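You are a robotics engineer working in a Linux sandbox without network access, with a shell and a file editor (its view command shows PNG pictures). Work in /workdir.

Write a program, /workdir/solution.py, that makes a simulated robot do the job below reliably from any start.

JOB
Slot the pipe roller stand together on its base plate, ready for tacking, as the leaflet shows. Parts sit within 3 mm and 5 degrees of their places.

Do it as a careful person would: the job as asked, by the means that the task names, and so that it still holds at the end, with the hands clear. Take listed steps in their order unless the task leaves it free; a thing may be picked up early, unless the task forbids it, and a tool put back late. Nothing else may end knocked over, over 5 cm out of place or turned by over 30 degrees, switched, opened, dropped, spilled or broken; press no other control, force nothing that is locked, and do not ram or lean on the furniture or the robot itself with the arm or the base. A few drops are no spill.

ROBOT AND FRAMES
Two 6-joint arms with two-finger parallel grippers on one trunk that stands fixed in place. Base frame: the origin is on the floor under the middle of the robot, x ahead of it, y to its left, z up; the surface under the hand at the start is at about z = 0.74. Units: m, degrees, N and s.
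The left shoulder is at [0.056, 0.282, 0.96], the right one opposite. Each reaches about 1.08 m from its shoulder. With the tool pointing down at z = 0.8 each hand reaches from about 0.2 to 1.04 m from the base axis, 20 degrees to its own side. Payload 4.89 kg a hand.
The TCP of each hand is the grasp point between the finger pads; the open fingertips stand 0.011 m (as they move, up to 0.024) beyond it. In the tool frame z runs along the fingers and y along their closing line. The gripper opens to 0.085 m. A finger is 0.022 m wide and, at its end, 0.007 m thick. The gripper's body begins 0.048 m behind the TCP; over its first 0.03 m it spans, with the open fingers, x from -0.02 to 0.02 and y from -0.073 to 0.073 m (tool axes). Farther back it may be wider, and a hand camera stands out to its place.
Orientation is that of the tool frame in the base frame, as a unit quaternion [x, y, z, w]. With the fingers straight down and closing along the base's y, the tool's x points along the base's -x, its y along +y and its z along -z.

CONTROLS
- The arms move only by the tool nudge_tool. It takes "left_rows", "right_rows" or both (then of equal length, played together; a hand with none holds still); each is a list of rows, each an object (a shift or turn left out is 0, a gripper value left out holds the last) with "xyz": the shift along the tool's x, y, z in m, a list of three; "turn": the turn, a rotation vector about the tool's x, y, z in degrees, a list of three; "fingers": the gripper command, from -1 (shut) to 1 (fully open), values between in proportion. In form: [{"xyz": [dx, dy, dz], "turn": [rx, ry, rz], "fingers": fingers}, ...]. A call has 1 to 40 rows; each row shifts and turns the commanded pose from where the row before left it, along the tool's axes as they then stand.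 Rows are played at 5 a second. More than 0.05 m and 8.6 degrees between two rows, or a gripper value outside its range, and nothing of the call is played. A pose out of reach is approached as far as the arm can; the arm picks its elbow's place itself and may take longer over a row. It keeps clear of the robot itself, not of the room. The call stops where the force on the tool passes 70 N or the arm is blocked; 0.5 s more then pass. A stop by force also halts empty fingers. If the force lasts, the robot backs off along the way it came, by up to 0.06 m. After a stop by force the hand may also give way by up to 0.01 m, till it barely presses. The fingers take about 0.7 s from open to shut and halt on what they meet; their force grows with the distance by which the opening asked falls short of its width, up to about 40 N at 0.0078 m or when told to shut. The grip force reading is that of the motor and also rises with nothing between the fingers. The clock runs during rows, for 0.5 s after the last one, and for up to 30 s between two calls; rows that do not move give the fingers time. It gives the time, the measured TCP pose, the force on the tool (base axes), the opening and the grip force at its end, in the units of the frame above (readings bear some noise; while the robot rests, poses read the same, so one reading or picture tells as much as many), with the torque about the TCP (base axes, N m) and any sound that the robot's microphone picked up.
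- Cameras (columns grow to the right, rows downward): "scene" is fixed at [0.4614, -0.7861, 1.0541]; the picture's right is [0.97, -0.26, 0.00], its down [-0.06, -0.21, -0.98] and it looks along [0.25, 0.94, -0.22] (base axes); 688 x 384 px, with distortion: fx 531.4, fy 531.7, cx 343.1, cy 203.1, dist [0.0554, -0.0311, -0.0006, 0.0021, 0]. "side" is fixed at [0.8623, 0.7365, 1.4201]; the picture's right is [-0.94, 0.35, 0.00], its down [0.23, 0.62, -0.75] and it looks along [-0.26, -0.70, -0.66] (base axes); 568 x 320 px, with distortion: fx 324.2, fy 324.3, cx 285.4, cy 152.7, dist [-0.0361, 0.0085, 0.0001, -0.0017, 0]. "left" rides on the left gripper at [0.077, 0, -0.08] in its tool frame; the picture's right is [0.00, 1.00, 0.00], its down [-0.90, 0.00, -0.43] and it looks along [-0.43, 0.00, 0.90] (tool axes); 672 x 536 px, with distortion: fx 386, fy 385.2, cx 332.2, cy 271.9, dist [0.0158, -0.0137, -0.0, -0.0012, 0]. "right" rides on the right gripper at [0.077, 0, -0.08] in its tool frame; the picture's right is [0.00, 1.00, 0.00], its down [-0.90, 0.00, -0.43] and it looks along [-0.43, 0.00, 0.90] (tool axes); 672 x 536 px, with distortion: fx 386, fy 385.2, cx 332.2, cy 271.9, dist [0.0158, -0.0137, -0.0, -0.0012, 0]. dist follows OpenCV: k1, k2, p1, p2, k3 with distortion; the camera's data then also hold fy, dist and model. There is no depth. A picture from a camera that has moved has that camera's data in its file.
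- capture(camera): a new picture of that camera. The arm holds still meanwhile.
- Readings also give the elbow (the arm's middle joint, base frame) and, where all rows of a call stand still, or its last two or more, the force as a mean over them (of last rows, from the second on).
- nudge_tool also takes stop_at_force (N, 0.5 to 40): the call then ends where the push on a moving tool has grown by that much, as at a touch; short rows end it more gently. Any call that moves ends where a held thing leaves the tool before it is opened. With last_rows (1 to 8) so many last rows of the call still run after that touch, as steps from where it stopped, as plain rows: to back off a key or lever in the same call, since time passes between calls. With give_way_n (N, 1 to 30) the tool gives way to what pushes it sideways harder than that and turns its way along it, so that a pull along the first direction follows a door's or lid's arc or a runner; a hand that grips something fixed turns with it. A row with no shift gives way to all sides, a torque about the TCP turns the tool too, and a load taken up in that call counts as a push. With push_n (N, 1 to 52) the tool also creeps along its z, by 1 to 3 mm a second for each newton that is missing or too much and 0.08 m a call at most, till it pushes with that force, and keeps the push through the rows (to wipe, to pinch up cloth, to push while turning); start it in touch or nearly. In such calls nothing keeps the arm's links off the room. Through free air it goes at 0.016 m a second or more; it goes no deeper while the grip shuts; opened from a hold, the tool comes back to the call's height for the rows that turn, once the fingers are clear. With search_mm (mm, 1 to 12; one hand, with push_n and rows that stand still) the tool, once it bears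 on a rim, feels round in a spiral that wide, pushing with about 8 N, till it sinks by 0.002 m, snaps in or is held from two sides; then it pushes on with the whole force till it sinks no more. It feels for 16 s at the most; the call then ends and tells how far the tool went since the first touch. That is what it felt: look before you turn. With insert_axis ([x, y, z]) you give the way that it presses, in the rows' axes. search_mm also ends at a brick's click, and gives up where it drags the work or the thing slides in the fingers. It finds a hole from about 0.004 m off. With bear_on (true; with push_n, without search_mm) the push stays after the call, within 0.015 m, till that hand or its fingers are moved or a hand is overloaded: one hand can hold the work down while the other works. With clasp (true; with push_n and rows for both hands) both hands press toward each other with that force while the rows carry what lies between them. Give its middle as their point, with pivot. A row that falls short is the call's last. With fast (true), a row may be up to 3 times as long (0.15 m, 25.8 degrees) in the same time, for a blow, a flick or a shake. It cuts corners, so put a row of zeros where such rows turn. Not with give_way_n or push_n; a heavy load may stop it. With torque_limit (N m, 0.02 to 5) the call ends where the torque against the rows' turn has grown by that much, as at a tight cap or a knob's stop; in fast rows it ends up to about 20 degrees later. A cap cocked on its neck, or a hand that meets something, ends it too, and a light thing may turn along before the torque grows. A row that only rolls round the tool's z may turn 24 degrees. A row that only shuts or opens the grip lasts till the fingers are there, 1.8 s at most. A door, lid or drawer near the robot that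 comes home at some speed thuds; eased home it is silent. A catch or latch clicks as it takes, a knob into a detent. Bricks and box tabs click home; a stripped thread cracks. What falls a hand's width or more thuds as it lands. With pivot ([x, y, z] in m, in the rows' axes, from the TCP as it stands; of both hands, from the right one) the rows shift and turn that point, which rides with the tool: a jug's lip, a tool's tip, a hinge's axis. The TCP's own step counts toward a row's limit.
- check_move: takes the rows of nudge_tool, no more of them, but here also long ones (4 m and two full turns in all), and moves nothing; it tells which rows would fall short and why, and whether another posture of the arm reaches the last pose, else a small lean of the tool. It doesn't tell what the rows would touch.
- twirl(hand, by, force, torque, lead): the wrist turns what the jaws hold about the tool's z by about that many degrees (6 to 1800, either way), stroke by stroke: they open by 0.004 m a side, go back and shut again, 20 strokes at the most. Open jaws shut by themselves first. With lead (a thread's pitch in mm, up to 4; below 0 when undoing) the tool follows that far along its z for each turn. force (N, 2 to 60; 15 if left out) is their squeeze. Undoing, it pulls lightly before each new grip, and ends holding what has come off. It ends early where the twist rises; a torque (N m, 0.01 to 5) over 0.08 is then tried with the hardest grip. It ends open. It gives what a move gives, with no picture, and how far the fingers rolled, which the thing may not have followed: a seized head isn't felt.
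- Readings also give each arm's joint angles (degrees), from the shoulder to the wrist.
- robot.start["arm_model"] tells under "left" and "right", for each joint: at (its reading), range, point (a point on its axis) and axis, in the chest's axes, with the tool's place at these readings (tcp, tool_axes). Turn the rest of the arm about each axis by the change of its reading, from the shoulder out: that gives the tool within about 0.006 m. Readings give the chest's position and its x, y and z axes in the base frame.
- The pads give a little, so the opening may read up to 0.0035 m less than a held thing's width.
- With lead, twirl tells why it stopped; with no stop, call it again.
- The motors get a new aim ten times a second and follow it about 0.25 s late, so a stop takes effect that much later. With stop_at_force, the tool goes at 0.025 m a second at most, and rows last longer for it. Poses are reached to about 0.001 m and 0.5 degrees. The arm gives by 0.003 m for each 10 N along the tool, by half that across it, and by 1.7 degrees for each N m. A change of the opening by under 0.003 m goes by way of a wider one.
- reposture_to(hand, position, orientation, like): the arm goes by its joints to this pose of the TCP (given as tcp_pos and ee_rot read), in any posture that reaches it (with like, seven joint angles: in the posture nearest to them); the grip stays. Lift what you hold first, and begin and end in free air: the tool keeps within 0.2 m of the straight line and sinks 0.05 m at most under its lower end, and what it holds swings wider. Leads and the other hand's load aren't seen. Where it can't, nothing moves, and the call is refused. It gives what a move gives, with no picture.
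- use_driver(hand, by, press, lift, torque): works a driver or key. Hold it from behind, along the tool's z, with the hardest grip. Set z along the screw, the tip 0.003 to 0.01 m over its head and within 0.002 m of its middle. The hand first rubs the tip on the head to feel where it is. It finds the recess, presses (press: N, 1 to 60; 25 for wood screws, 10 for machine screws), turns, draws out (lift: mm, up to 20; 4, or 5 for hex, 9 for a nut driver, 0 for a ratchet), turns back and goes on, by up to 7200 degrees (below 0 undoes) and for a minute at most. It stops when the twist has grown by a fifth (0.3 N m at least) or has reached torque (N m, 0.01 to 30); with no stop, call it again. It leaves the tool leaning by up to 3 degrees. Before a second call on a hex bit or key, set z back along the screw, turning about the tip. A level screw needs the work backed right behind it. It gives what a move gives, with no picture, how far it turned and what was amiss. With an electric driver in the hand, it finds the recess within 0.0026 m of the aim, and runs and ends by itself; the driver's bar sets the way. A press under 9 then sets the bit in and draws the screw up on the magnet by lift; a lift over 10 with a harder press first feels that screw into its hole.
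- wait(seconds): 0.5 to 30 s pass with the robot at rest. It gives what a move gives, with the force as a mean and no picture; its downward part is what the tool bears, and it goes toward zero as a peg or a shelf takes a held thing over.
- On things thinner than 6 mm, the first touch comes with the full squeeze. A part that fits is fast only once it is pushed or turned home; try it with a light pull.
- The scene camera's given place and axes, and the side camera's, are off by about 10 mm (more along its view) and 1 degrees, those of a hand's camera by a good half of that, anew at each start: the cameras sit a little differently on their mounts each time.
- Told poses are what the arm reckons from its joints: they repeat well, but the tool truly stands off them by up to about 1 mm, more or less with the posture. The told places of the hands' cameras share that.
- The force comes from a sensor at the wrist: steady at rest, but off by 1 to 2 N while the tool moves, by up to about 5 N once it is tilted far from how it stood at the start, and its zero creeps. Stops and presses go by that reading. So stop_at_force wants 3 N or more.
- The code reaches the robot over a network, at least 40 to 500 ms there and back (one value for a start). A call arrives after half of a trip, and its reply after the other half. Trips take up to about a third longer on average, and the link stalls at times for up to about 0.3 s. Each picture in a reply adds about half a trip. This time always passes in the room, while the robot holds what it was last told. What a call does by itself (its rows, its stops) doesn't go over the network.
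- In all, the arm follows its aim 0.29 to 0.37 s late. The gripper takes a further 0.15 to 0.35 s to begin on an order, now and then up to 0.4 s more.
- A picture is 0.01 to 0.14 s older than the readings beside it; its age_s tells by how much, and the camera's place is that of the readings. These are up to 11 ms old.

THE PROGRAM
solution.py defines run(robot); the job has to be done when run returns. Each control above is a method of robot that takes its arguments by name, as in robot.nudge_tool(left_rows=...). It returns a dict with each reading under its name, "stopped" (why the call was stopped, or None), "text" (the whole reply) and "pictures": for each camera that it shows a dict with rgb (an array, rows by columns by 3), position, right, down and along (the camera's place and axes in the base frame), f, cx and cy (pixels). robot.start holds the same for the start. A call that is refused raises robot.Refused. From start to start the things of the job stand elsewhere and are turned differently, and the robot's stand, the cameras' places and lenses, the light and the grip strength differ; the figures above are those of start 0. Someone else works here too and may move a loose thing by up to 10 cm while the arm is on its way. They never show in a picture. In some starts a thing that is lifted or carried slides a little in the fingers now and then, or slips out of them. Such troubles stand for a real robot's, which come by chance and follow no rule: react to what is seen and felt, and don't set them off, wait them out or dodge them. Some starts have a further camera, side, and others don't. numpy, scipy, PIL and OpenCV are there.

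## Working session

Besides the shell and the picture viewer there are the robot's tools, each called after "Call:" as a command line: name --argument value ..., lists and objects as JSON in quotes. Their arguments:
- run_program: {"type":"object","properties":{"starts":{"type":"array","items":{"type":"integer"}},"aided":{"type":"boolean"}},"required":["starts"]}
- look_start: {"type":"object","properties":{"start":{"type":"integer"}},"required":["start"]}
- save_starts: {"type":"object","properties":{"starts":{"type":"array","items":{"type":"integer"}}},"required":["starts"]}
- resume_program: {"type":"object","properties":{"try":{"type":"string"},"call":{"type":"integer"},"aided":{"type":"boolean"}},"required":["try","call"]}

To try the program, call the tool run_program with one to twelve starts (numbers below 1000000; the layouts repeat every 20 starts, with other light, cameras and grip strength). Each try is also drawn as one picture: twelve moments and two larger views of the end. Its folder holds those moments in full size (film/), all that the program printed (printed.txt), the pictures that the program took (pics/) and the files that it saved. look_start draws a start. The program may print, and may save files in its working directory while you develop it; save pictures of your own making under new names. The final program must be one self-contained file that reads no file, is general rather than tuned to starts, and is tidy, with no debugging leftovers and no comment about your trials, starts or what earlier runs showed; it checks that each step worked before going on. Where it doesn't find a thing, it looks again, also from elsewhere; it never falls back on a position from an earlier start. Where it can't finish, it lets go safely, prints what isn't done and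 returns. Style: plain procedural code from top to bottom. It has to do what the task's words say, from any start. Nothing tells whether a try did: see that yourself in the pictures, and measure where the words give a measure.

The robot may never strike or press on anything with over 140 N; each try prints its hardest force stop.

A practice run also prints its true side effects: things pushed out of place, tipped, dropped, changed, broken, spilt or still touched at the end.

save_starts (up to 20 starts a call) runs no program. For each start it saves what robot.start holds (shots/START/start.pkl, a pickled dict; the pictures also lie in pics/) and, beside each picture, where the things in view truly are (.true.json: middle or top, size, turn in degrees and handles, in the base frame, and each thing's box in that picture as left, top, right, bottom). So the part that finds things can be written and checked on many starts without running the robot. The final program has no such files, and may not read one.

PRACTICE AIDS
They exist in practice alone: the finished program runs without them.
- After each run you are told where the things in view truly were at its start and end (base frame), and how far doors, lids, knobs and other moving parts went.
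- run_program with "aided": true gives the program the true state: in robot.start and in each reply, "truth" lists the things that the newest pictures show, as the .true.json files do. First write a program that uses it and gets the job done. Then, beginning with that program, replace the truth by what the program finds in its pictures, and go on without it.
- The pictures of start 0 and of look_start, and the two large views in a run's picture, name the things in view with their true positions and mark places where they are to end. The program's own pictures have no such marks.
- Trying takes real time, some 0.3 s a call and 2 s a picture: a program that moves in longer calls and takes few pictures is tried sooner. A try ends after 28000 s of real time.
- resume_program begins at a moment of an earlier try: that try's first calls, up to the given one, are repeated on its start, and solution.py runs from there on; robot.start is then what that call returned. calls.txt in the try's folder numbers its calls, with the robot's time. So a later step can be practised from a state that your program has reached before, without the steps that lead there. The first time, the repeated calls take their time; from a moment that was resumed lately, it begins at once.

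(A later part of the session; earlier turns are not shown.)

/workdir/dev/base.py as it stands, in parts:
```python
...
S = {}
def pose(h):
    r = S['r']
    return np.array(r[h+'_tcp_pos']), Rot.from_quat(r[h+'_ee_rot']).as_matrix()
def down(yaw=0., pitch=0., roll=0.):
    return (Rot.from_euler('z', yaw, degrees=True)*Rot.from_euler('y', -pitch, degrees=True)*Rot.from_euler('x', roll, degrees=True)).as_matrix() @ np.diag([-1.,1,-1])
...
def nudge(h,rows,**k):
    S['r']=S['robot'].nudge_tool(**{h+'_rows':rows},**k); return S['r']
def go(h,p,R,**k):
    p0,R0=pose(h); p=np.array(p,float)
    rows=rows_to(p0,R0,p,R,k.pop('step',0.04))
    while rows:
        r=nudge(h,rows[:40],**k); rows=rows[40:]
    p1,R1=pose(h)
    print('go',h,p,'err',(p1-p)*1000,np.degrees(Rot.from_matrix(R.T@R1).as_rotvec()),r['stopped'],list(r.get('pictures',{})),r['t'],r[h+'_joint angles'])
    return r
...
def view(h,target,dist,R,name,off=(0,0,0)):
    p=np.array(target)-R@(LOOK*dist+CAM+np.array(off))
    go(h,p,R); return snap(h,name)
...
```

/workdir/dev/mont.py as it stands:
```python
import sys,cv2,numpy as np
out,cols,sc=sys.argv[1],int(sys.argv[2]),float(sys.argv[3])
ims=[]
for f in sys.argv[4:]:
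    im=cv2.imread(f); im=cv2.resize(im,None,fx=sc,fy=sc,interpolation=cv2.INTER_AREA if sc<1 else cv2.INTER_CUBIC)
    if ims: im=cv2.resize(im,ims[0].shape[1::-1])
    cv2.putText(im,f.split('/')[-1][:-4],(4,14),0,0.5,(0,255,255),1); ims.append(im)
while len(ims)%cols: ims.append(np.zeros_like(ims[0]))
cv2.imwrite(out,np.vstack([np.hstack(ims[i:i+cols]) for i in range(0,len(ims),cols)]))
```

```bash
cd /workdir/runs/004_start0; grep -v -e '^left_[tejg]' -e '^right_[tejg]' -e ^chest -e '^t:' printed.txt | cut -c1-210; python3 ../../dev/mont.py /tmp/a.png 3 1 cheek_face.png cheek_face2.png cheek_own.png web_face.png web_face2.png web_own.png
```

```text
go right [ 0.5  -0.35  1.05] err [ 0.  -0.1  0.2] [-0.2292  0.      0.    ] None [] 1.6 [-8.6, -7.8, 0.0, 110.9, 103.1, 89.8, -8.6]
grip left 0.025 0.0251 0.2 [0.1, 0.6, 1.5] 3.5 None
go left [0.752 0.35  0.9  ] err [0.2 0.2 0.2] [-0.1621  0.     -0.    ] None [] 6.7 [-5.4, 33.0, 0.0, 83.3, 116.2, 90.0, 84.6]
go left [0.752 0.35  0.795] err [ 0.   0.6 -0.6] [ 0.      0.1621 -0.    ] None [] 11.8 [-5.4, 40.7, 0.0, 88.2, 128.9, 89.9, 84.6]
grip left 0 0.0047 38.2 [0.5, 0.3, 1.3] 13.5 None
go left [0.752 0.35  0.9  ] err [ 0.3 -0.6  0.1] [ 0.      0.1621 -0.    ] None [] 15.6 [-5.3, 33.0, 0.0, 83.4, 116.4, 89.9, 84.7]
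{'name': 'notched side cheek', 'centre': [0.752, 0.349, 0.893], 'size': [0.19, 0.005, 0.075], 'yaw': -90.0, 'tilt': 0, 'foot_top_z': [0.856, 0.931]}
left_force: [-0.2, 0.0, -3.8]
left_mean force: [-0.12, 0.04, -3.73]
right_force: [-0.3, 0.1, 0.1]
right_mean force: [-0.11, 0.02, 0.12]
go left [0.65 0.15 0.98] err [-0.8 -0.5 -1.5] [-0.3438 -0.1146 -0.3438] None [] 20.2 [12.9, 22.8, 0.0, 86.7, 109.6, 90.4, 13.2]
go right [0.65   0.0349 1.0072] err [-0.4    0.306 -0.586] [-0.0734  0.4214  0.0342] None [] 23.6 [12.7, 27.9, 0.0, 92.2, 134.5, 42.0, -70.8]
go right [0.65   0.0769 0.9775] err [-0.3     0.5038  0.166 ] [ 0.0429 -0.0537  0.0687] None [] 25.0 [13.5, 36.9, 0.0, 94.7, 157.5, 29.0, -60.9]
go right [ 0.55 -0.25  1.05] err [-0.1 -1.1 -2. ] [ 0.4906 -0.3326 -0.0476] None [] 27.9 [-10.4, -0.2, 0.0, 107.8, 102.1, 60.1, -101.7]
go left [0.752 0.35  0.9  ] err [ 1.  -0.2  0.1] [-0.081   0.081   0.4862] None [] 31.1 [-5.3, 33.1, 0.0, 83.2, 116.1, 89.9, 84.2]
go left [0.752 0.35  0.825] err [-0.3  0.1 -0.7] [-0.081   0.081  -0.4049] None [] 32.5 [-5.4, 38.2, 0.0, 87.2, 125.3, 89.9, 85.0]
go left [0.752 0.35  0.792] err [0.1 0.4 8.7] [-0.081   0.081  -0.1621] stopped in row 7 (left hand): the force on the tool changed by as much as was asked; the commanded pose now lies on the row's line, as far
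left_force: [0.6, -0.4, -0.8]
right_force: [1.0, -0.4, 0.4]
left joints allow a turn about the tool's z of: [260.0, -90.0]
stopped in row 7 (left hand): the force on the tool changed by as much as was asked; the commanded pose now lies on the row's line, as far along as the tool got
grip left 0.025 0.0248 0.1 [0.5, 0.0, 0.8] 36.0 None
go left [0.752 0.35  0.9  ] err [-1.  -0.8 -0.2] [ 0.4052 -0.2431 -0.1621] None [] 37.4 [-5.2, 32.7, 0.0, 84.0, 117.1, 90.2, 84.8]
grip left 0.025 0.0248 0.1 [-0.4, 0.2, 0.4] 38.4 None
go left [0.626 0.35  0.9  ] err [-0.2  0.5  0.4] [0.     0.     0.3242] None [] 39.9 [-6.6, 17.9, 0.0, 106.6, 124.5, 90.0, 83.1]
go left [0.626 0.35  0.803] err [-0.3  0.4  0.7] [-0.1621  0.      0.3242] None [] 44.7 [-6.6, 27.1, 0.0, 111.1, 138.2, 90.0, 83.1]
grip left 0 0.0047 37.9 [0.4, -0.6, 1.1] 46.2 None
go left [0.626 0.35  0.9  ] err [-0.1  0.5 -0.2] [-0.1621  0.      0.1621] None [] 48.4 [-6.5, 18.1, 0.0, 106.4, 124.3, 90.0, 83.3]
{'name': 'cross web', 'centre': [0.626, 0.35, 0.872], 'size': [0.136, 0.005, 0.051], 'yaw': -90.0, 'tilt': 0, 'foot_top_z': [0.847, 0.898]}
left_force: [0.2, 0.0, -1.6]
left_mean force: [-0.05, 0.04, -1.68]
right_force: [0.5, 0.0, 0.9]
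right_mean force: [0.5, -0.13, 0.87]
go left [0.65 0.15 0.98] err [-0.4 -0.3  0.7] [0.     0.     0.1146] None [] 52.8 [12.7, 22.8, 0.0, 86.5, 109.3, 90.0, 12.6]
go right [0.65   0.0349 1.0072] err [-0.4    1.106  0.714] [ 0.1468  0.3479 -0.0685] None [] 55.2 [12.8, 27.9, 0.0, 92.2, 134.8, 42.0, -70.7]
go right [0.65   0.0769 0.9775] err [ 0.7    -0.7962  0.466 ] [-0.0859 -0.0967 -0.1375] None [] 56.5 [13.4, 36.9, 0.0, 94.6, 156.8, 28.9, -61.6]
go right [ 0.55 -0.25  1.05] err [-0.9  0.  -2. ] [ 0.021  -0.4889  0.0782] None [] 59.4 [-10.3, -0.1, 0.0, 107.6, 101.5, 60.1, -101.8]
go left [0.626 0.35  0.9  ] err [ 0.1 -0.1 -0.3] [ 0.2431 -0.081   0.1621] None [] 62.5 [-6.5, 18.0, 0.0, 106.7, 124.9, 90.1, 83.4]
go left [0.626 0.35  0.833] err [ 0.3 -0.1  0.6] [-0.162  0.    -0.081] None [] 63.7 [-6.5, 24.0, 0.0, 109.9, 133.8, 90.0, 83.6]
go left [0.626 0.35  0.8  ] err [0.7 0.2 3.3] [-0.162  0.    -0.081] stopped in row 7 (left hand): the force on the tool changed by as much as was asked; the commanded pose now lies on the row's line, as far al
left_force: [-0.4, 0.0, 0.8]
right_force: [0.7, 0.2, 1.0]
left joints allow a turn about the tool's z of: [250.0, -90.0]
stopped in row 7 (left hand): the force on the tool changed by as much as was asked; the commanded pose now lies on the row's line, as far along as the tool got
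grip left 0.025 0.0248 0.0 [-0.3, -0.5, 0.4] 67.5 None
go left [0.626 0.35  0.9  ] err [-1.2 -0.3  0.1] [ 0.1621 -0.     -0.1621] None [] 68.9 [-6.5, 17.9, 0.0, 106.7, 124.6, 90.0, 83.6]
go left [0.55 0.35 1.05] err [ 31.6   1.2 -62.9] [19.6627 -0.2717 73.7193] None [] 72.5 [-14.0, 14.1, 0.0, 95.4, 90.1, 75.9, 175.3]
grip right 0.04 0.04 0.2 [0.7, -0.3, 1.0] 74.7 None
go right [ 0.655 -0.23   0.9  ] err [0.4 0.6 0.1] [-0.1146  0.1146 -0.1146] None [] 77.8 [5.3, 24.5, 0.0, 97.0, 121.4, 89.9, 5.3]
go right [ 0.655 -0.23   0.818] err [-0.2 -0.5  0.7] [-0.2292  0.     -0.1146] None [] 82.0 [5.2, 31.0, 0.0, 101.2, 132.2, 89.8, 5.1]
grip right 0 0.0096 40.1 [0.4, 0.1, 1.0] 83.7 None
go right [ 0.655 -0.23   0.9  ] err [0.2 0.2 0.1] [ 0.3438  0.     -0.1146] None [] 85.6 [5.5, 24.5, 0.0, 96.9, 121.4, 90.3, 5.4]
{'name': 'loop handle', 'centre': [0.655, -0.23, 0.861], 'size': [0.015, 0.063, 0.069], 'yaw': -90.0, 'tilt': 0, 'foot_top_z': [0.827, 0.895]}
left_force: [0.9, -0.6, 0.9]
left_mean force: [1.1, -0.56, 0.93]
right_force: [0.0, -0.1, -0.8]
right_mean force: [0.22, -0.05, -0.62]
go right [ 0.65 -0.1   0.98] err [ 0.4  0.4 -0.1] [ 0.     -0.2292  0.4584] None [] 88.5 [17.0, 25.7, 0.0, 82.3, 108.2, 90.1, 17.4]
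go left [ 0.65   -0.0269  0.9675] err [-67.5    376.1962  19.266 ] [40.4369 27.9585 65.3796] None [] 89.5 [-14.0, 14.2, 0.0, 95.3, 90.0, 75.4, 175.5]
go right [ 0.65 -0.1   0.98] err [0.6 0.3 0.4] [-0.081  -0.2431 -0.    ] None [] 92.8 [16.9, 25.8, 0.0, 82.1, 107.8, 89.8, -73.1]
go left [0.55 0.25 1.05] err [ 31.6  99.6 -63. ] [19.21   -0.755  73.3789] None [] 93.9 [-14.1, 14.1, 0.0, 95.5, 90.0, 75.4, 175.5]
go right [ 0.655 -0.23   0.9  ] err [ 0.7 -0.6 -0.1] [ 0.1146  0.     -0.3438] None [] 97.2 [5.3, 24.5, 0.0, 96.9, 121.4, 90.1, 4.9]
go right [ 0.655 -0.23   0.838] err [-0.8  0.1  0. ] [ 0.1146  0.     -0.2292] None [] 98.3 [5.4, 29.3, 0.0, 100.4, 129.6, 90.1, 5.1]
go right [ 0.655 -0.23   0.815] err [0.7 0.6 3.5] [0.1146 0.1146 0.2292] stopped in row 5 (right hand): the force on the tool changed by as much as was asked; the commanded pose now lies on the row's line, as f
left_force: [0.1, -1.2, 0.5]
right_force: [-0.8, 0.1, 0.7]
right joints allow a turn about the tool's z of: [170.0, -180.0]
stopped in row 5 (right hand): the force on the tool changed by as much as was asked; the commanded pose now lies on the row's line, as far along as the tool got
grip right 0.04 0.0403 0.0 [0.0, 0.0, 0.6] 101.9 None
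go right [ 0.655 -0.23   0.9  ] err [ 0.3 -1.3 -0.4] [0.1146 0.     0.2292] None [] 103.3 [5.2, 24.5, 0.0, 97.1, 121.6, 90.1, 5.5]
grip right 0.08 0.0803 0.0 [-0.2, 0.0, 0.3] 104.8 None
go right [ 0.77  -0.309  0.9  ] err [-0.1  0.9 -0.2] [ 0.      0.2292 -0.2292] None [] 106.4 [-1.8, 36.0, 0.0, 78.4, 114.2, 90.0, -2.0]
go right [ 0.77  -0.309  0.788] err [-0.1 -1.1  0.2] [ 0.1146  0.     -0.2292] None [] 111.8 [-1.9, 43.7, 0.0, 83.4, 127.1, 90.1, -2.1]
grip right 0 0.0496 39.3 [0.4, -0.3, 0.9] 114.2 None
go right [ 0.77  -0.309  0.9  ] err [ 0.2  0.7 -0.4] [ 0.1146 -0.1146  0.3438] None [] 116.3 [-1.8, 35.9, 0.0, 78.6, 114.6, 90.1, -1.5]
{'name': 'orange roller', 'centre': [0.77, -0.308, 0.888], 'size': [0.05, 0.05, 0.076], 'yaw': -90.0, 'tilt': 90, 'foot_top_z': [0.862, 0.914]}
left_force: [0.4, -0.8, 0.9]
left_mean force: [0.42, -0.93, 1.08]
right_force: [0.2, -0.4, -2.0]
right_mean force: [0.12, -0.4, -1.82]
go right [ 0.65 -0.1   0.98] err [-0.6 -0.5  0. ] [ 0.1146  0.2292 -0.2292] None [] 119.8 [16.9, 25.7, 0.0, 82.1, 107.7, 90.0, 16.7]
go left [ 0.65   -0.0269  0.9675] err [-68.4    374.9962  19.366 ] [40.2469 27.6312 65.408 ] None [] 120.7 [-14.1, 14.2, 0.0, 95.4, 89.8, 75.0, 175.4]
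go right [ 0.65 -0.1   0.98] err [-0.4  0.2  0.4] [-0.     -0.1621 -0.    ] None [] 124.0 [17.0, 25.7, 0.0, 82.2, 108.0, 89.9, -73.0]
go left [0.55 0.25 1.05] err [ 31.6  97.9 -63. ] [19.1378 -1.1985 73.4457] None [] 125.2 [-14.0, 14.2, 0.0, 95.4, 89.8, 75.0, 175.3]
go right [ 0.77  -0.309  0.9  ] err [-0.4  0.   0.3] [-0.1146 -0.2292 -0.1146] None [] 128.3 [-1.9, 35.7, 0.0, 78.8, 114.8, 89.9, -2.0]
go right [ 0.77  -0.309  0.808] err [ 0.6 -0.2  0.2] [0.4584 0.     0.3438] None [] 129.7 [-1.7, 42.2, 0.0, 82.7, 124.9, 90.4, -1.3]
go right [ 0.77  -0.309  0.785] err [-0.3  0.2  4.3] [ 0.      0.     -0.1146] stopped in row 5 (right hand): the force on the tool changed by as much as was asked; the commanded pose now lies on the row's line
left_force: [0.7, -0.8, 0.9]
right_force: [0.0, -0.7, 1.4]
right joints allow a turn about the tool's z of: [170.0, -170.0]
stopped in row 5 (right hand): the force on the tool changed by as much as was asked; the commanded pose now lies on the row's line, as far along as the tool got
grip right 0.08 0.0809 0.0 [0.0, -0.7, 0.6] 133.1 None
go right [ 0.77  -0.309  0.9  ] err [ 0.2 -0.1  0.4] [-0.1146 -0.1146 -0.1146] None [] 134.5 [-1.9, 35.9, 0.0, 78.6, 114.5, 89.9, -2.0]
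grip right 0.04 0.0409 0.1 [-0.2, -0.4, 0.0] 136.0 None
go right [ 0.551 -0.16   0.9  ] err [0.4 0.9 0.3] [-0.1126 -0.0209  0.2674] None [] 138.2 [14.0, 16.4, 0.0, 108.8, 125.1, 89.9, -6.7]
go right [ 0.551  -0.16    0.7695] err [-0.4 -1.4  0. ] [-0.1544  0.2044 -0.2041] None [] 144.3 [13.7, 29.5, 0.0, 114.7, 144.0, 89.8, -7.5]
grip right 0 0.0189 40.0 [0.2, -0.4, 0.7] 146.0 None
go right [ 0.551 -0.16   0.9  ] err [-0.5 -0.3 -0.5] [-0.1835 -0.267   0.2674] None [] 148.3 [13.8, 16.1, 0.0, 109.3, 125.7, 89.8, -6.9]
{'name': 'coppered weld nut', 'centre': [0.552, -0.16, 0.878], 'size': [0.019, 0.022, 0.015], 'yaw': -69.0, 'tilt': 1, 'foot_top_z': [0.87, 0.885]}
left_force: [1.4, -1.2, 1.3]
left_mean force: [1.4, -1.06, 1.41]
right_force: [-0.2, -0.3, -0.4]
right_mean force: [0.06, -0.37, -0.42]
go right [ 0.65 -0.1   0.98] err [-0.5  1.1  0.2] [ 0.2292  0.     -0.3438] None [] 151.2 [17.1, 25.8, 0.0, 82.1, 107.8, 90.2, 16.8]
go left [ 0.65   -0.0269  0.9675] err [-69.     371.8962  19.266 ] [39.293  26.9252 65.2096] None [] 152.2 [-14.2, 14.2, 0.0, 95.5, 89.5, 74.1, 175.4]
go right [ 0.65 -0.1   0.98] err [ 1.  -0.4 -0.5] [-0.081  -0.081   0.1621] None [] 155.5 [16.9, 25.9, 0.0, 82.1, 107.9, 90.0, -72.9]
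go left [0.55 0.25 1.05] err [ 31.   95.2 -63.4] [18.4494 -2.5207 72.8934] None [] 156.6 [-14.3, 14.5, 0.0, 95.2, 88.9, 74.0, 175.3]
go right [ 0.551 -0.16   0.9  ] err [-0.2 -0.9  1. ] [ 0.2254  0.0418 -0.0915] None [] 159.2 [14.0, 16.1, 0.0, 108.9, 125.1, 90.2, -7.2]
go right [ 0.551  -0.16    0.7895] err [-0.1  0.4  0.4] [ 0.3171  0.1753 -0.2041] None [] 160.5 [14.1, 27.3, 0.0, 114.0, 141.2, 90.3, -7.1]
go right [ 0.551  -0.16    0.7665] err [0.2 0.2 2.9] [-0.0918 -0.1335  0.2674] stopped in row 5 (right hand): the force on the tool changed by as much as was asked; the commanded pose now lies on the row's line
left_force: [0.7, -1.2, 0.5]
right_force: [0.1, -0.2, 1.3]
right joints allow a turn about the tool's z of: [180.0, -160.0]
stopped in row 5 (right hand): the force on the tool changed by as much as was asked; the commanded pose now lies on the row's line, as far along as the tool got
grip right 0.04 0.04 0.1 [0.5, -0.5, 0.8] 164.0 None
go right [ 0.551 -0.16   0.9  ] err [-0.2 -1.  -0.4] [-0.338  -0.0626 -0.2041] None [] 165.6 [13.7, 16.2, 0.0, 109.1, 125.3, 89.6, -7.5]
```

View /tmp/a.png

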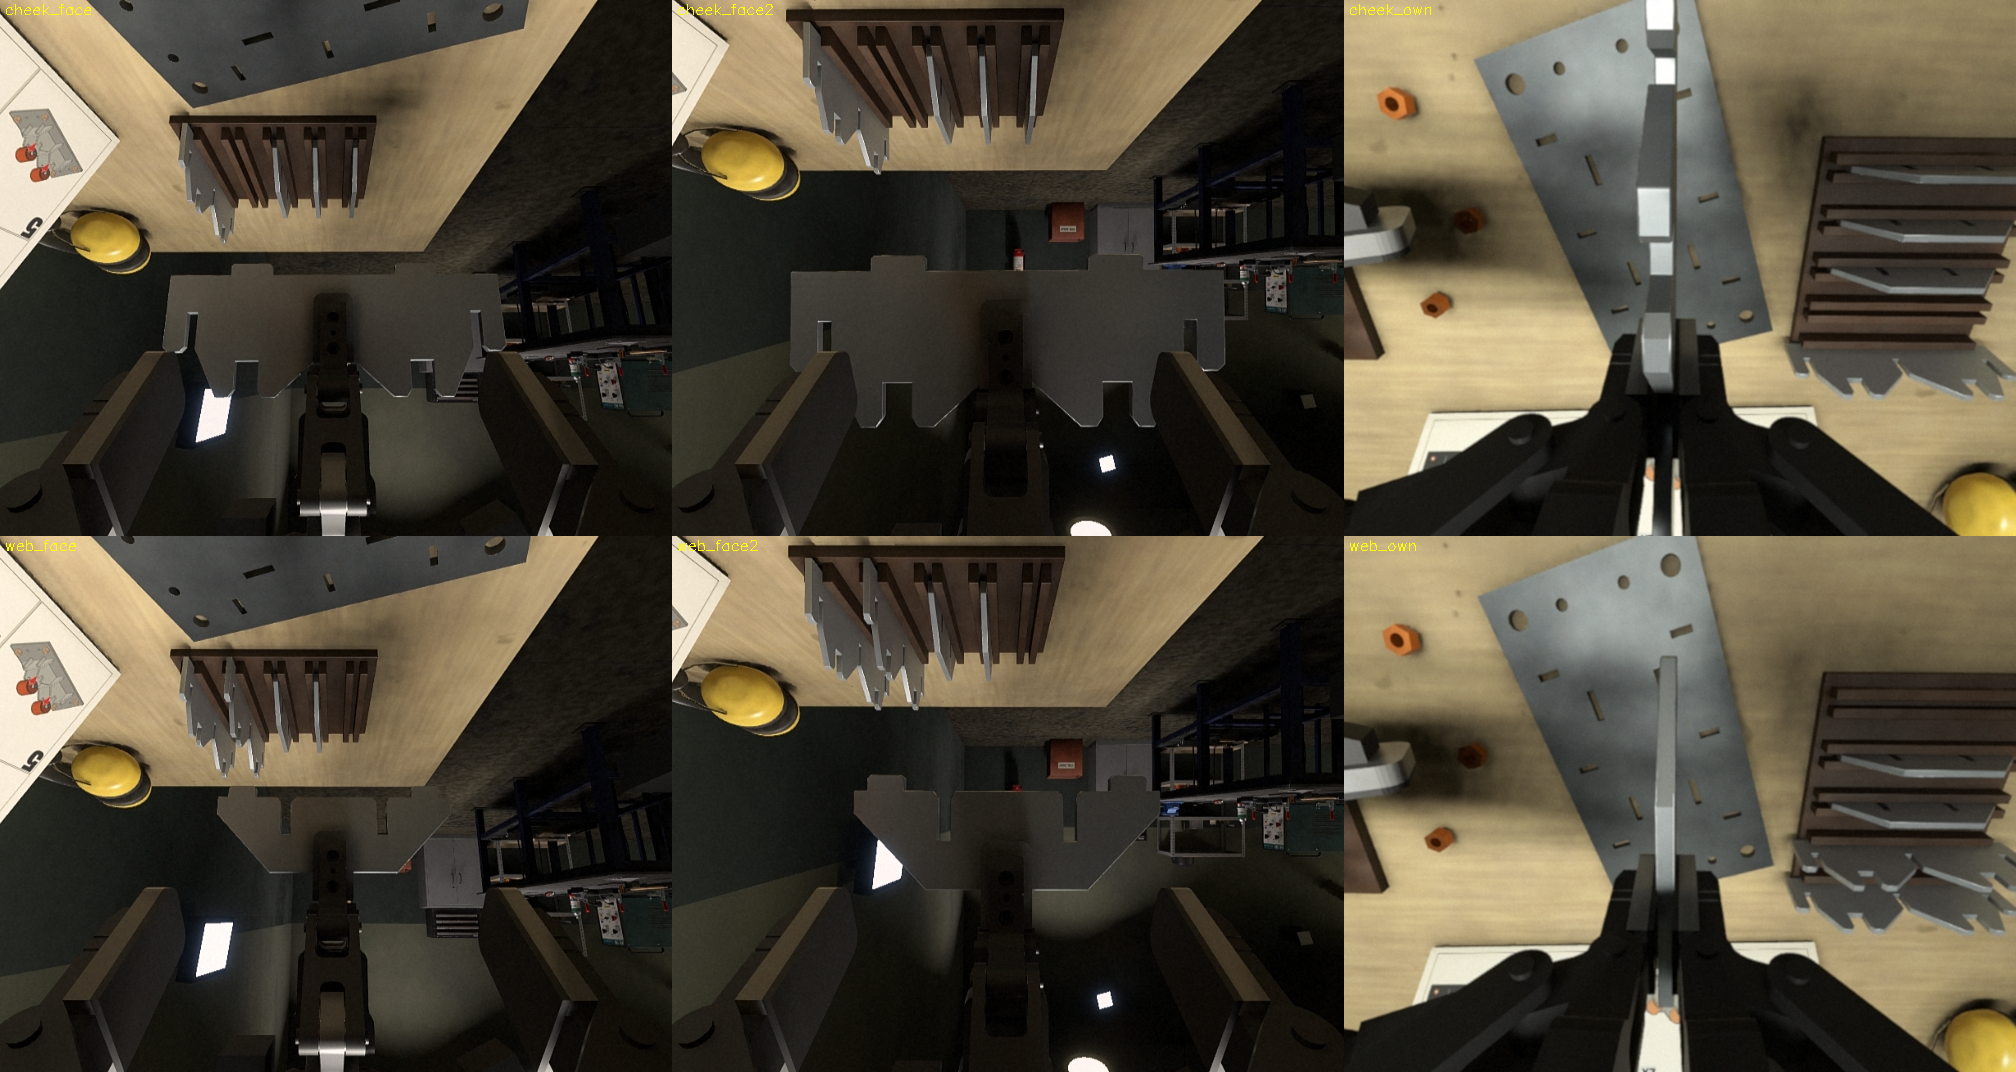

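```bash
cd /workdir; cat > dev/geo.py <<'EOF'
import numpy as np, cv2, pickle
from scipy.spatial.transform import Rotation as Rot
np.set_printoptions(precision=4, suppress=True, linewidth=200)
def load(f): return pickle.load(open(f,'rb'))
def proj(p,X):
    R=np.array([p['right'],p['down'],p['along']]); c=(np.asarray(X)-p['position'])@R.T
    x,y=c[...,0]/c[...,2],c[...,1]/c[...,2]; k1,k2,p1,p2,k3=p['dist']; r=x*x+y*y
    s=1+k1*r+k2*r*r+k3*r**3
    return np.stack([p['f']*(x*s+2*p1*x*y+p2*(r+2*x*x))+p['cx'],p['fy']*(y*s+p1*(r+2*y*y)+2*p2*x*y)+p['cy']],-1)
def rect(p,o,ex,ey,xr,yr,s,gain=1,grid=10,gam=1):
    xs=np.arange(xr[0],xr[1],1/s); ys=np.arange(yr[1],yr[0],-1/s)
    X=np.asarray(o)+(xs[None,:,None]*np.asarray(ex)+ys[:,None,None]*np.asarray(ey))/1000
    uv=proj(p,X).astype(np.float32)
    im=cv2.remap(p['rgb'],uv[...,0],uv[...,1],cv2.INTER_CUBIC)[...,::-1]
    im=np.clip(255*(im/255.*gain)**gam,0,255).astype(np.uint8).copy()
    if grid:
        ov=im.copy()
        for x in range(int(np.ceil(xr[0]/grid))*grid,int(xr[1]),grid):
            u=int((x-xr[0])*s); cv2.line(ov,(u,0),(u,im.shape[0]),(0,255,255),1); cv2.putText(im,str(x),(u+2,12),0,0.4,(0,255,255))
        for y in range(int(np.ceil(yr[0]/grid))*grid,int(yr[1]),grid):
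            v=int((yr[1]-y)*s); cv2.line(ov,(0,v),(im.shape[1],v),(0,255,255),1); cv2.putText(im,str(y),(2,v-2),0,0.4,(0,255,255))
        im=cv2.addWeighted(im,0.8,ov,0.2,0)
    return im
EOF
cd dev; python3 -c "
from geo import *
out=[]
for n in ['cheek_face2','web_face2']:
    d=load('../runs/004_start0/%s.pkl'%n); o=np.array(d['r']['left_tcp_pos'])
    out.append(rect(d['pic'],o-[0,0.0025,0],[1,0,0],[0,0,1],(-105,105),(-60,40) if 'ch' in n else (-62,8),9,gain=2,gam=0.8))
cv2.imwrite('/tmp/a.png',np.vstack(out))
"; cd ../runs/004_start0; python3 ../../dev/mont.py /tmp/b.png 3 0.8 handle_above.png handle_open.png handle_up.png roller_above.png roller_open.png roller_up.png nut_above.png nut_open.png nut_up.png cheek_above.png cheek_open.png web_open.png
```

```text
(no output)
```

View /tmp/a.png

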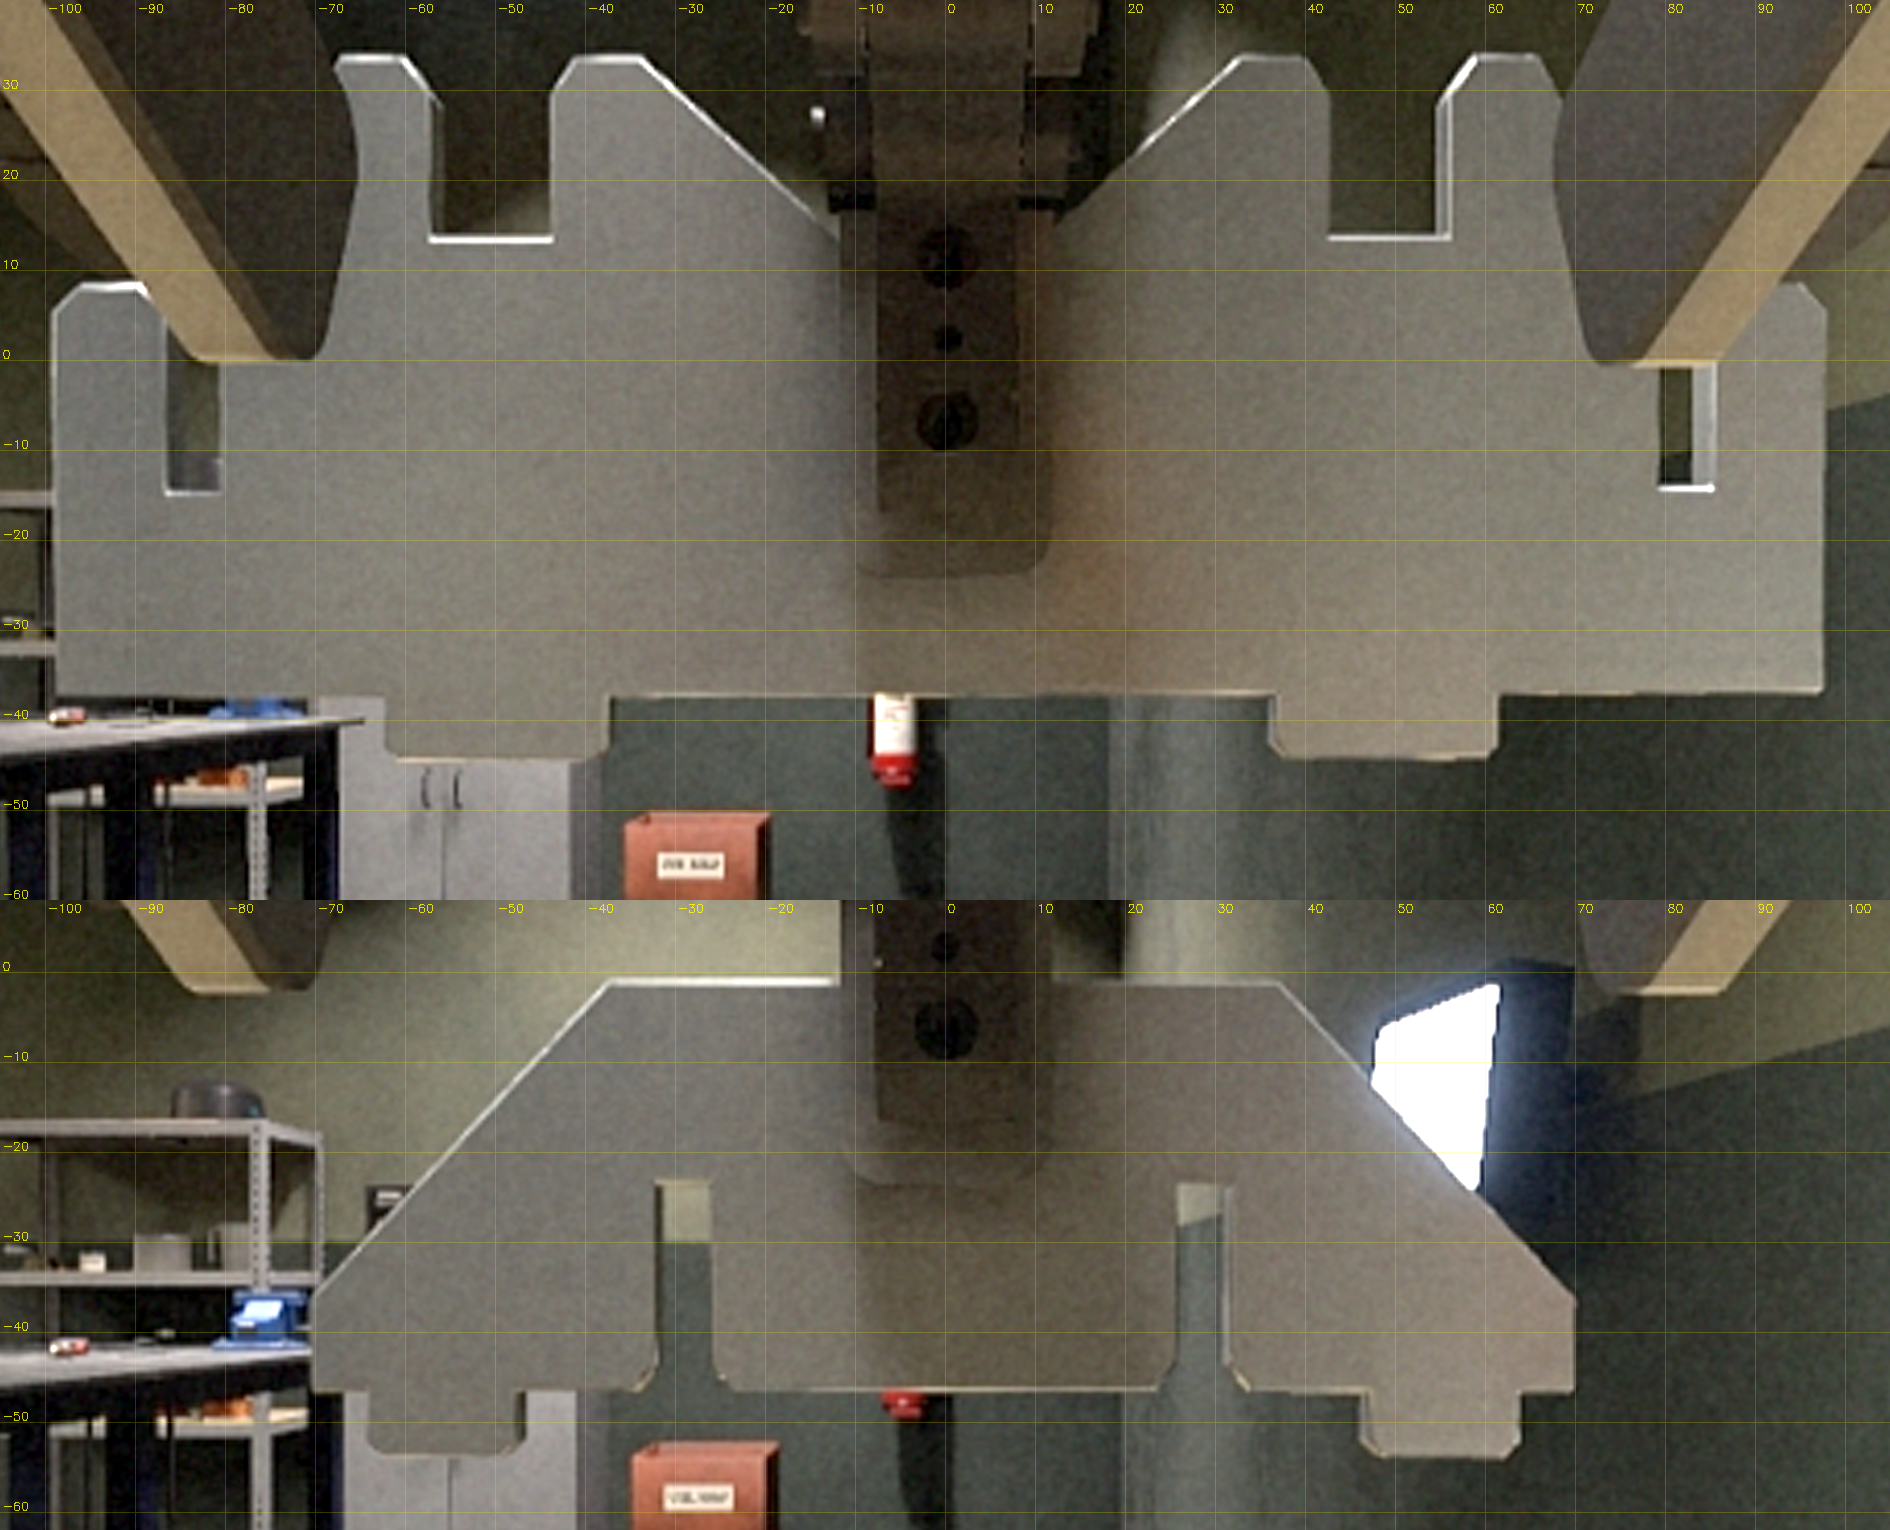

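View /tmp/b.png

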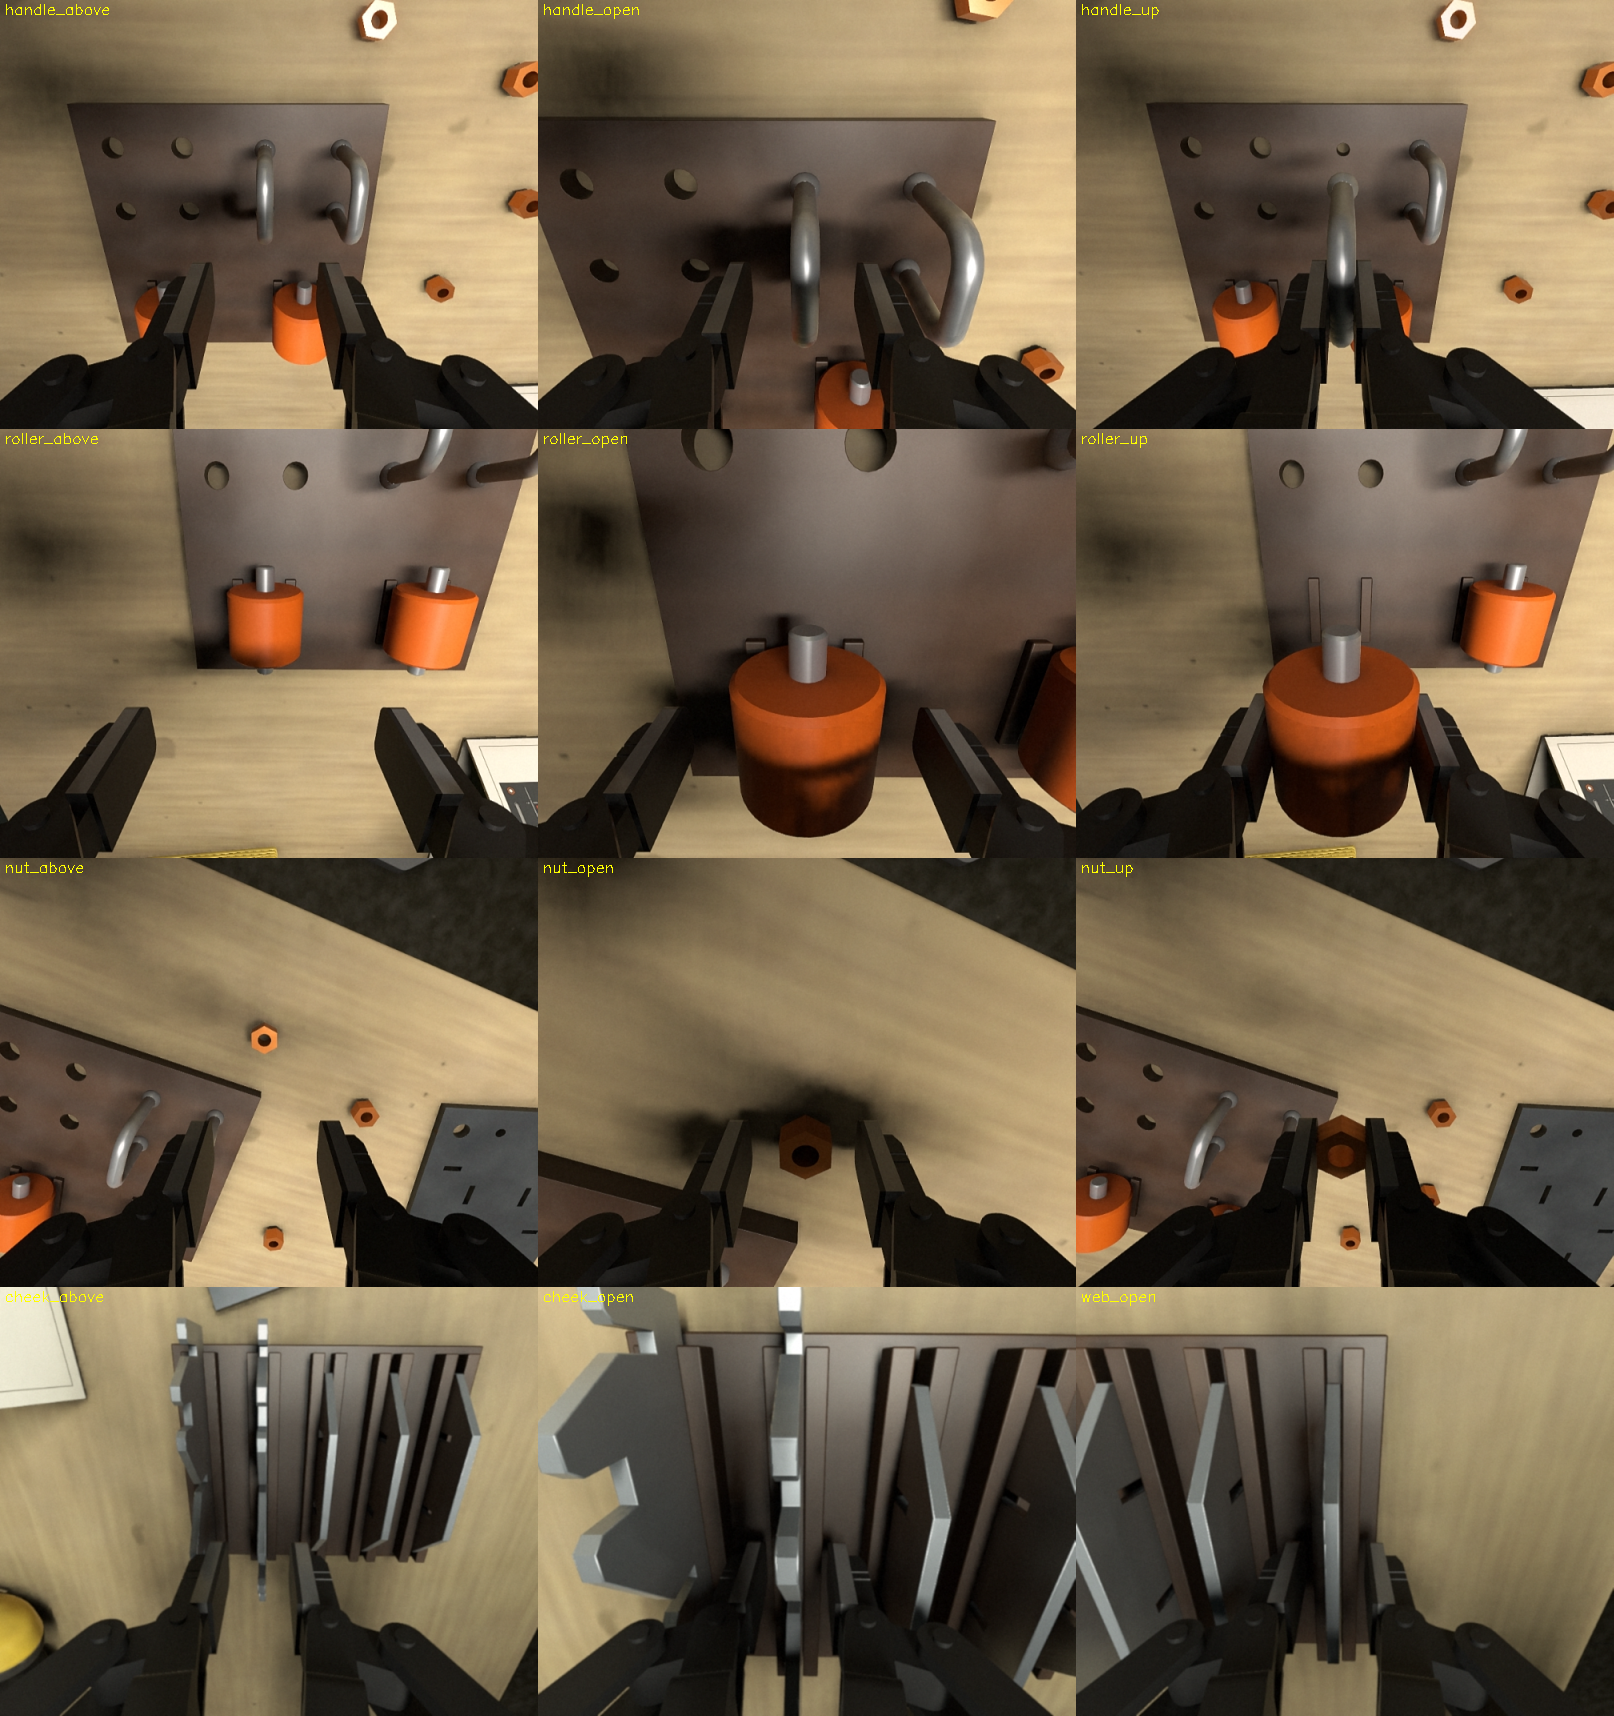

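```bash
cd /workdir; cat dev/base.py > solution.py; cat >> solution.py <<'EOF'
def run(robot):
    S['robot']=robot; S['r']=robot.start
    rng=np.random.default_rng(0)
    go('left',[0.55,0.35,1.05],down())
    h='right'
    go(h,[0.85,-0.05,0.95],down(0,28))
    view(h,[0.935,-0.045,0.795],0.135,down(0,28),'top',off=(-0.012,0,0))
    go(h,[0.75,-0.05,0.95],down(0,0))
    go(h,[0.65,-0.05,0.9],down(0,0))
    p,R=pose(h); pc=p.copy(); Rc=R.copy()
    def rel(d,n=1,tail=0,**k):
        nonlocal pc
        d=np.array(d,float)
        t0=S['r']['t']
        nudge(h,[{'xyz':(Rc.T@d/n).tolist()}]*n+[{}]*tail,**k); pc=pc+d
        p,R=pose(h); print('d',d*1000,n,tail,'err',((p-pc)*1000).round(1),np.degrees(Rot.from_matrix(Rc.T@R).as_rotvec()).round(2),round(S['r']['t']-t0,1))
    for i in range(3): rel([0,0,0])
    for i in range(4): rel([0.0003,0,0])
    for i in range(3): rel([0,0.001,0])
    for i in range(4): rel([0,0,-0.005])
    for i in range(3): rel([0,0,0.005],tail=3)
    for i in range(4): rel([0.03*(-1)**i,0,0])
    for i in range(4): rel([0.03*(-1)**i,0,0],n=10)
    for i in range(2):
        S['r']=robot.wait(seconds=1); print('wait',((pose(h)[0]-pc)*1000).round(1))
    for i in range(3): rel([0,0,-0.005],n=5,stop_at_force=5)
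    for i in range(4): rel([0,0.2*(-1)**i,0],n=5)
    p,R=pose(h)
    for tgt in [[0.95,0.05,0.8],[0.8,0.1,0.8]]:
        r=robot.check_move(right_rows=[{'xyz':(R.T@(np.array(tgt)-p)).tolist()}]); print({k:v for k,v in r.items() if k not in('truth',)})
EOF
```

```text
(no output)
```

Call:
run_program --starts '[0]'

```text
start 0: the program ran to its end; ended at 58 s after 42 calls; force stops 0; side effects: none; picture: runs/005_start0/film.png
truly, at the start (base frame, m): slotted base plate middle [0.669, 0.126, 0.744], turned 17.0 degrees; cross web middle [0.626, 0.35, 0.775], turned -90.0 degrees; cross web middle [0.668, 0.35, 0.775], turned -90.0 degrees; cross web middle [0.71, 0.35, 0.775], turned -90.0 degrees; notched side cheek middle [0.752, 0.35, 0.787], turned -90.0 degrees; notched side cheek middle [0.794, 0.35, 0.787], turned -90.0 degrees; orange roller middle [0.77, -0.199, 0.777], turned -90.0 degrees; loop handle middle [0.655, -0.175, 0.779], turned -90.0 degrees; orange roller middle [0.77, -0.309, 0.777], turned -90.0 degrees; loop handle middle [0.655, -0.23, 0.779], turned -90.0 degrees; coppered weld nut middle [0.757, -0.073, 0.747], turned -86.0 degrees; coppered weld nut middle [0.674, -0.023, 0.747], turned -108.0 degrees; coppered weld nut middle [0.584, -0.056, 0.747], turned 146.0 degrees; coppered weld nut middle [0.551, -0.16, 0.747], turned -69.0 degrees
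truly, at the end (base frame, m): slotted base plate middle [0.669, 0.126, 0.744], turned 17.0 degrees; cross web middle [0.626, 0.35, 0.775], turned -90.0 degrees; cross web middle [0.668, 0.35, 0.775], turned -90.0 degrees; cross web middle [0.71, 0.35, 0.775], turned -90.0 degrees; notched side cheek middle [0.752, 0.35, 0.787], turned -90.0 degrees; notched side cheek middle [0.794, 0.35, 0.787], turned -90.0 degrees; orange roller middle [0.77, -0.199, 0.777], turned -90.0 degrees; loop handle middle [0.655, -0.175, 0.779], turned -90.0 degrees; orange roller middle [0.77, -0.309, 0.777], turned -90.0 degrees; loop handle middle [0.655, -0.23, 0.779], turned -90.0 degrees; coppered weld nut middle [0.757, -0.073, 0.747], turned -86.0 degrees; coppered weld nut middle [0.674, -0.023, 0.747], turned -108.0 degrees; coppered weld nut middle [0.584, -0.056, 0.747], turned 146.0 degrees; coppered weld nut middle [0.551, -0.16, 0.747], turned -69.0 degrees; roller stand leaflet middle [0.987, 0.095, 0.873], turned -88.0 degrees
0.23 -0.  ] 0.9
d [0. 0. 0.] 1 0 err [-0.3  0.  -0.3] [-0.    0.23 -0.  ] 1.0
d [0.3 0.  0. ] 1 0 err [-0.6  0.  -0.3] [-0.    0.23 -0.  ] 1.0
d [0.3 0.  0. ] 1 0 err [ 0.  -0.2 -0.1] [-0.    0.23 -0.  ] 0.9
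d [0.3 0.  0. ] 1 0 err [-0.3 -0.2 -0.2] [-0.    0.23 -0.  ] 1.0
d [0.3 0.  0. ] 1 0 err [-0.6 -0.2 -0.1] [-0.    0.23 -0.  ] 0.9
d [0. 1. 0.] 1 0 err [-0.4 -0.3 -0.1] [-0.    0.23 -0.  ] 1.0
d [0. 1. 0.] 1 0 err [ 0.  -0.1 -0.2] [-0.    0.23 -0.  ] 1.0
d [0. 1. 0.] 1 0 err [ 0.1 -0.3 -0.3] [-0.    0.23 -0.  ] 0.9
d [ 0.  0. -5.] 1 0 err [ 0.5 -0.3 -0.6] [-0.    0.23 -0.  ] 1.0
d [ 0.  0. -5.] 1 0 err [-0.7 -0.1 -0.6] [-0.    0.23 -0.  ] 1.0
d [ 0.  0. -5.] 1 0 err [-0.1 -0.2 -0.4] [-0.    0.23 -0.  ] 0.9
d [ 0.  0. -5.] 1 0 err [ 0.   0.  -0.5] [-0.    0.23 -0.  ] 1.0
d [0. 0. 5.] 1 3 err [ 0.  -0.4 -0.5] [-0.    0.23 -0.  ] 1.6
d [0. 0. 5.] 1 3 err [-0.2 -0.3 -0.4] [-0.    0.23 -0.  ] 1.5
d [0. 0. 5.] 1 3 err [-0.2 -0.2 -0.2] [-0.    0.23 -0.  ] 1.6
d [30.  0.  0.] 1 0 err [ 0.  -0.2 -1.3] [-0.    0.34 -0.  ] 1.0
d [-30.   0.   0.] 1 0 err [ 0.3 -0.1 -1. ] [-0.    0.11 -0.  ] 0.9
d [30.  0.  0.] 1 0 err [-0.6  0.  -0.8] [-0.    0.34 -0.  ] 1.0
d [-30.   0.   0.] 1 0 err [ 0.1 -0.5 -0.5] [-0.    0.11 -0.  ] 0.9
d [30.  0.  0.] 10 0 err [-0.3 -0.2 -0.2] [-0.    0.23 -0.  ] 2.8
d [-30.   0.   0.] 10 0 err [ 0.3  0.4 -0.8] [-0.    0.23 -0.  ] 2.8
d [30.  0.  0.] 10 0 err [ 0.  -0.1 -0.3] [-0.    0.23 -0.  ] 2.7
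d [-30.   0.   0.] 10 0 err [ 0.  -0.1 -0.7] [-0.    0.23 -0.  ] 2.8
wait [-0.2 -0.1 -0.8]
wait [-0.2 -0.1 -0.7]
d [ 0.  0. -5.] 5 0 err [-0.3 -0.1 -0.8] [-0.    0.23 -0.  ] 1.7
d [ 0.  0. -5.] 5 0 err [-0.2 -0.1 -0.7] [-0.    0.23 -0.  ] 1.8
d [ 0.  0. -5.] 5 0 err [-0.2  0.  -0.8] [-0.    0.23 -0.  ] 1.8
d [  0. 200.   0.] 5 0 err [0.6 0.1 0. ] [ 0.11  0.23 -0.  ] 1.7
d [   0. -200.    0.] 5 0 err [-0.4 -0.  -0.7] [-0.23  0.23 -0.  ] 1.8
d [  0. 200.   0.] 5 0 err [0.3 0.2 0.1] [0.11 0.23 0.11] 1.7
d [   0. -200.    0.] 5 0 err [-0.5  0.3 -0.6] [-0.23  0.23 -0.  ] 1.8
{'stopped': None, 'text': 'right hand would fall short: row 1 (row 1: joint 3 at its end (1 is at the shoulder); short by 0.091 m and 0.0 degrees; no clear posture reaches the last pose from here)', 'right hand would fall short': 'row 1 (row 1: joint 3 at its end (1 is at the shoulder); short by 0.091 m and 0.0 degrees; no clear posture reaches the last pose from here)', 'pictures': {}}
{'stopped': None, 'text': 'every row is in reach', 'every row is in reach': '', 'pictures': {}}
```

```bash
cd /workdir/runs/005_start0; python3 -c "
import cv2
cv2.imwrite('/tmp/a.png',cv2.resize(cv2.imread('top.png')[::-1,::-1][150:,100:600],None,fx=2,fy=2,interpolation=cv2.INTER_CUBIC))"
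```

```text
(no output)
```

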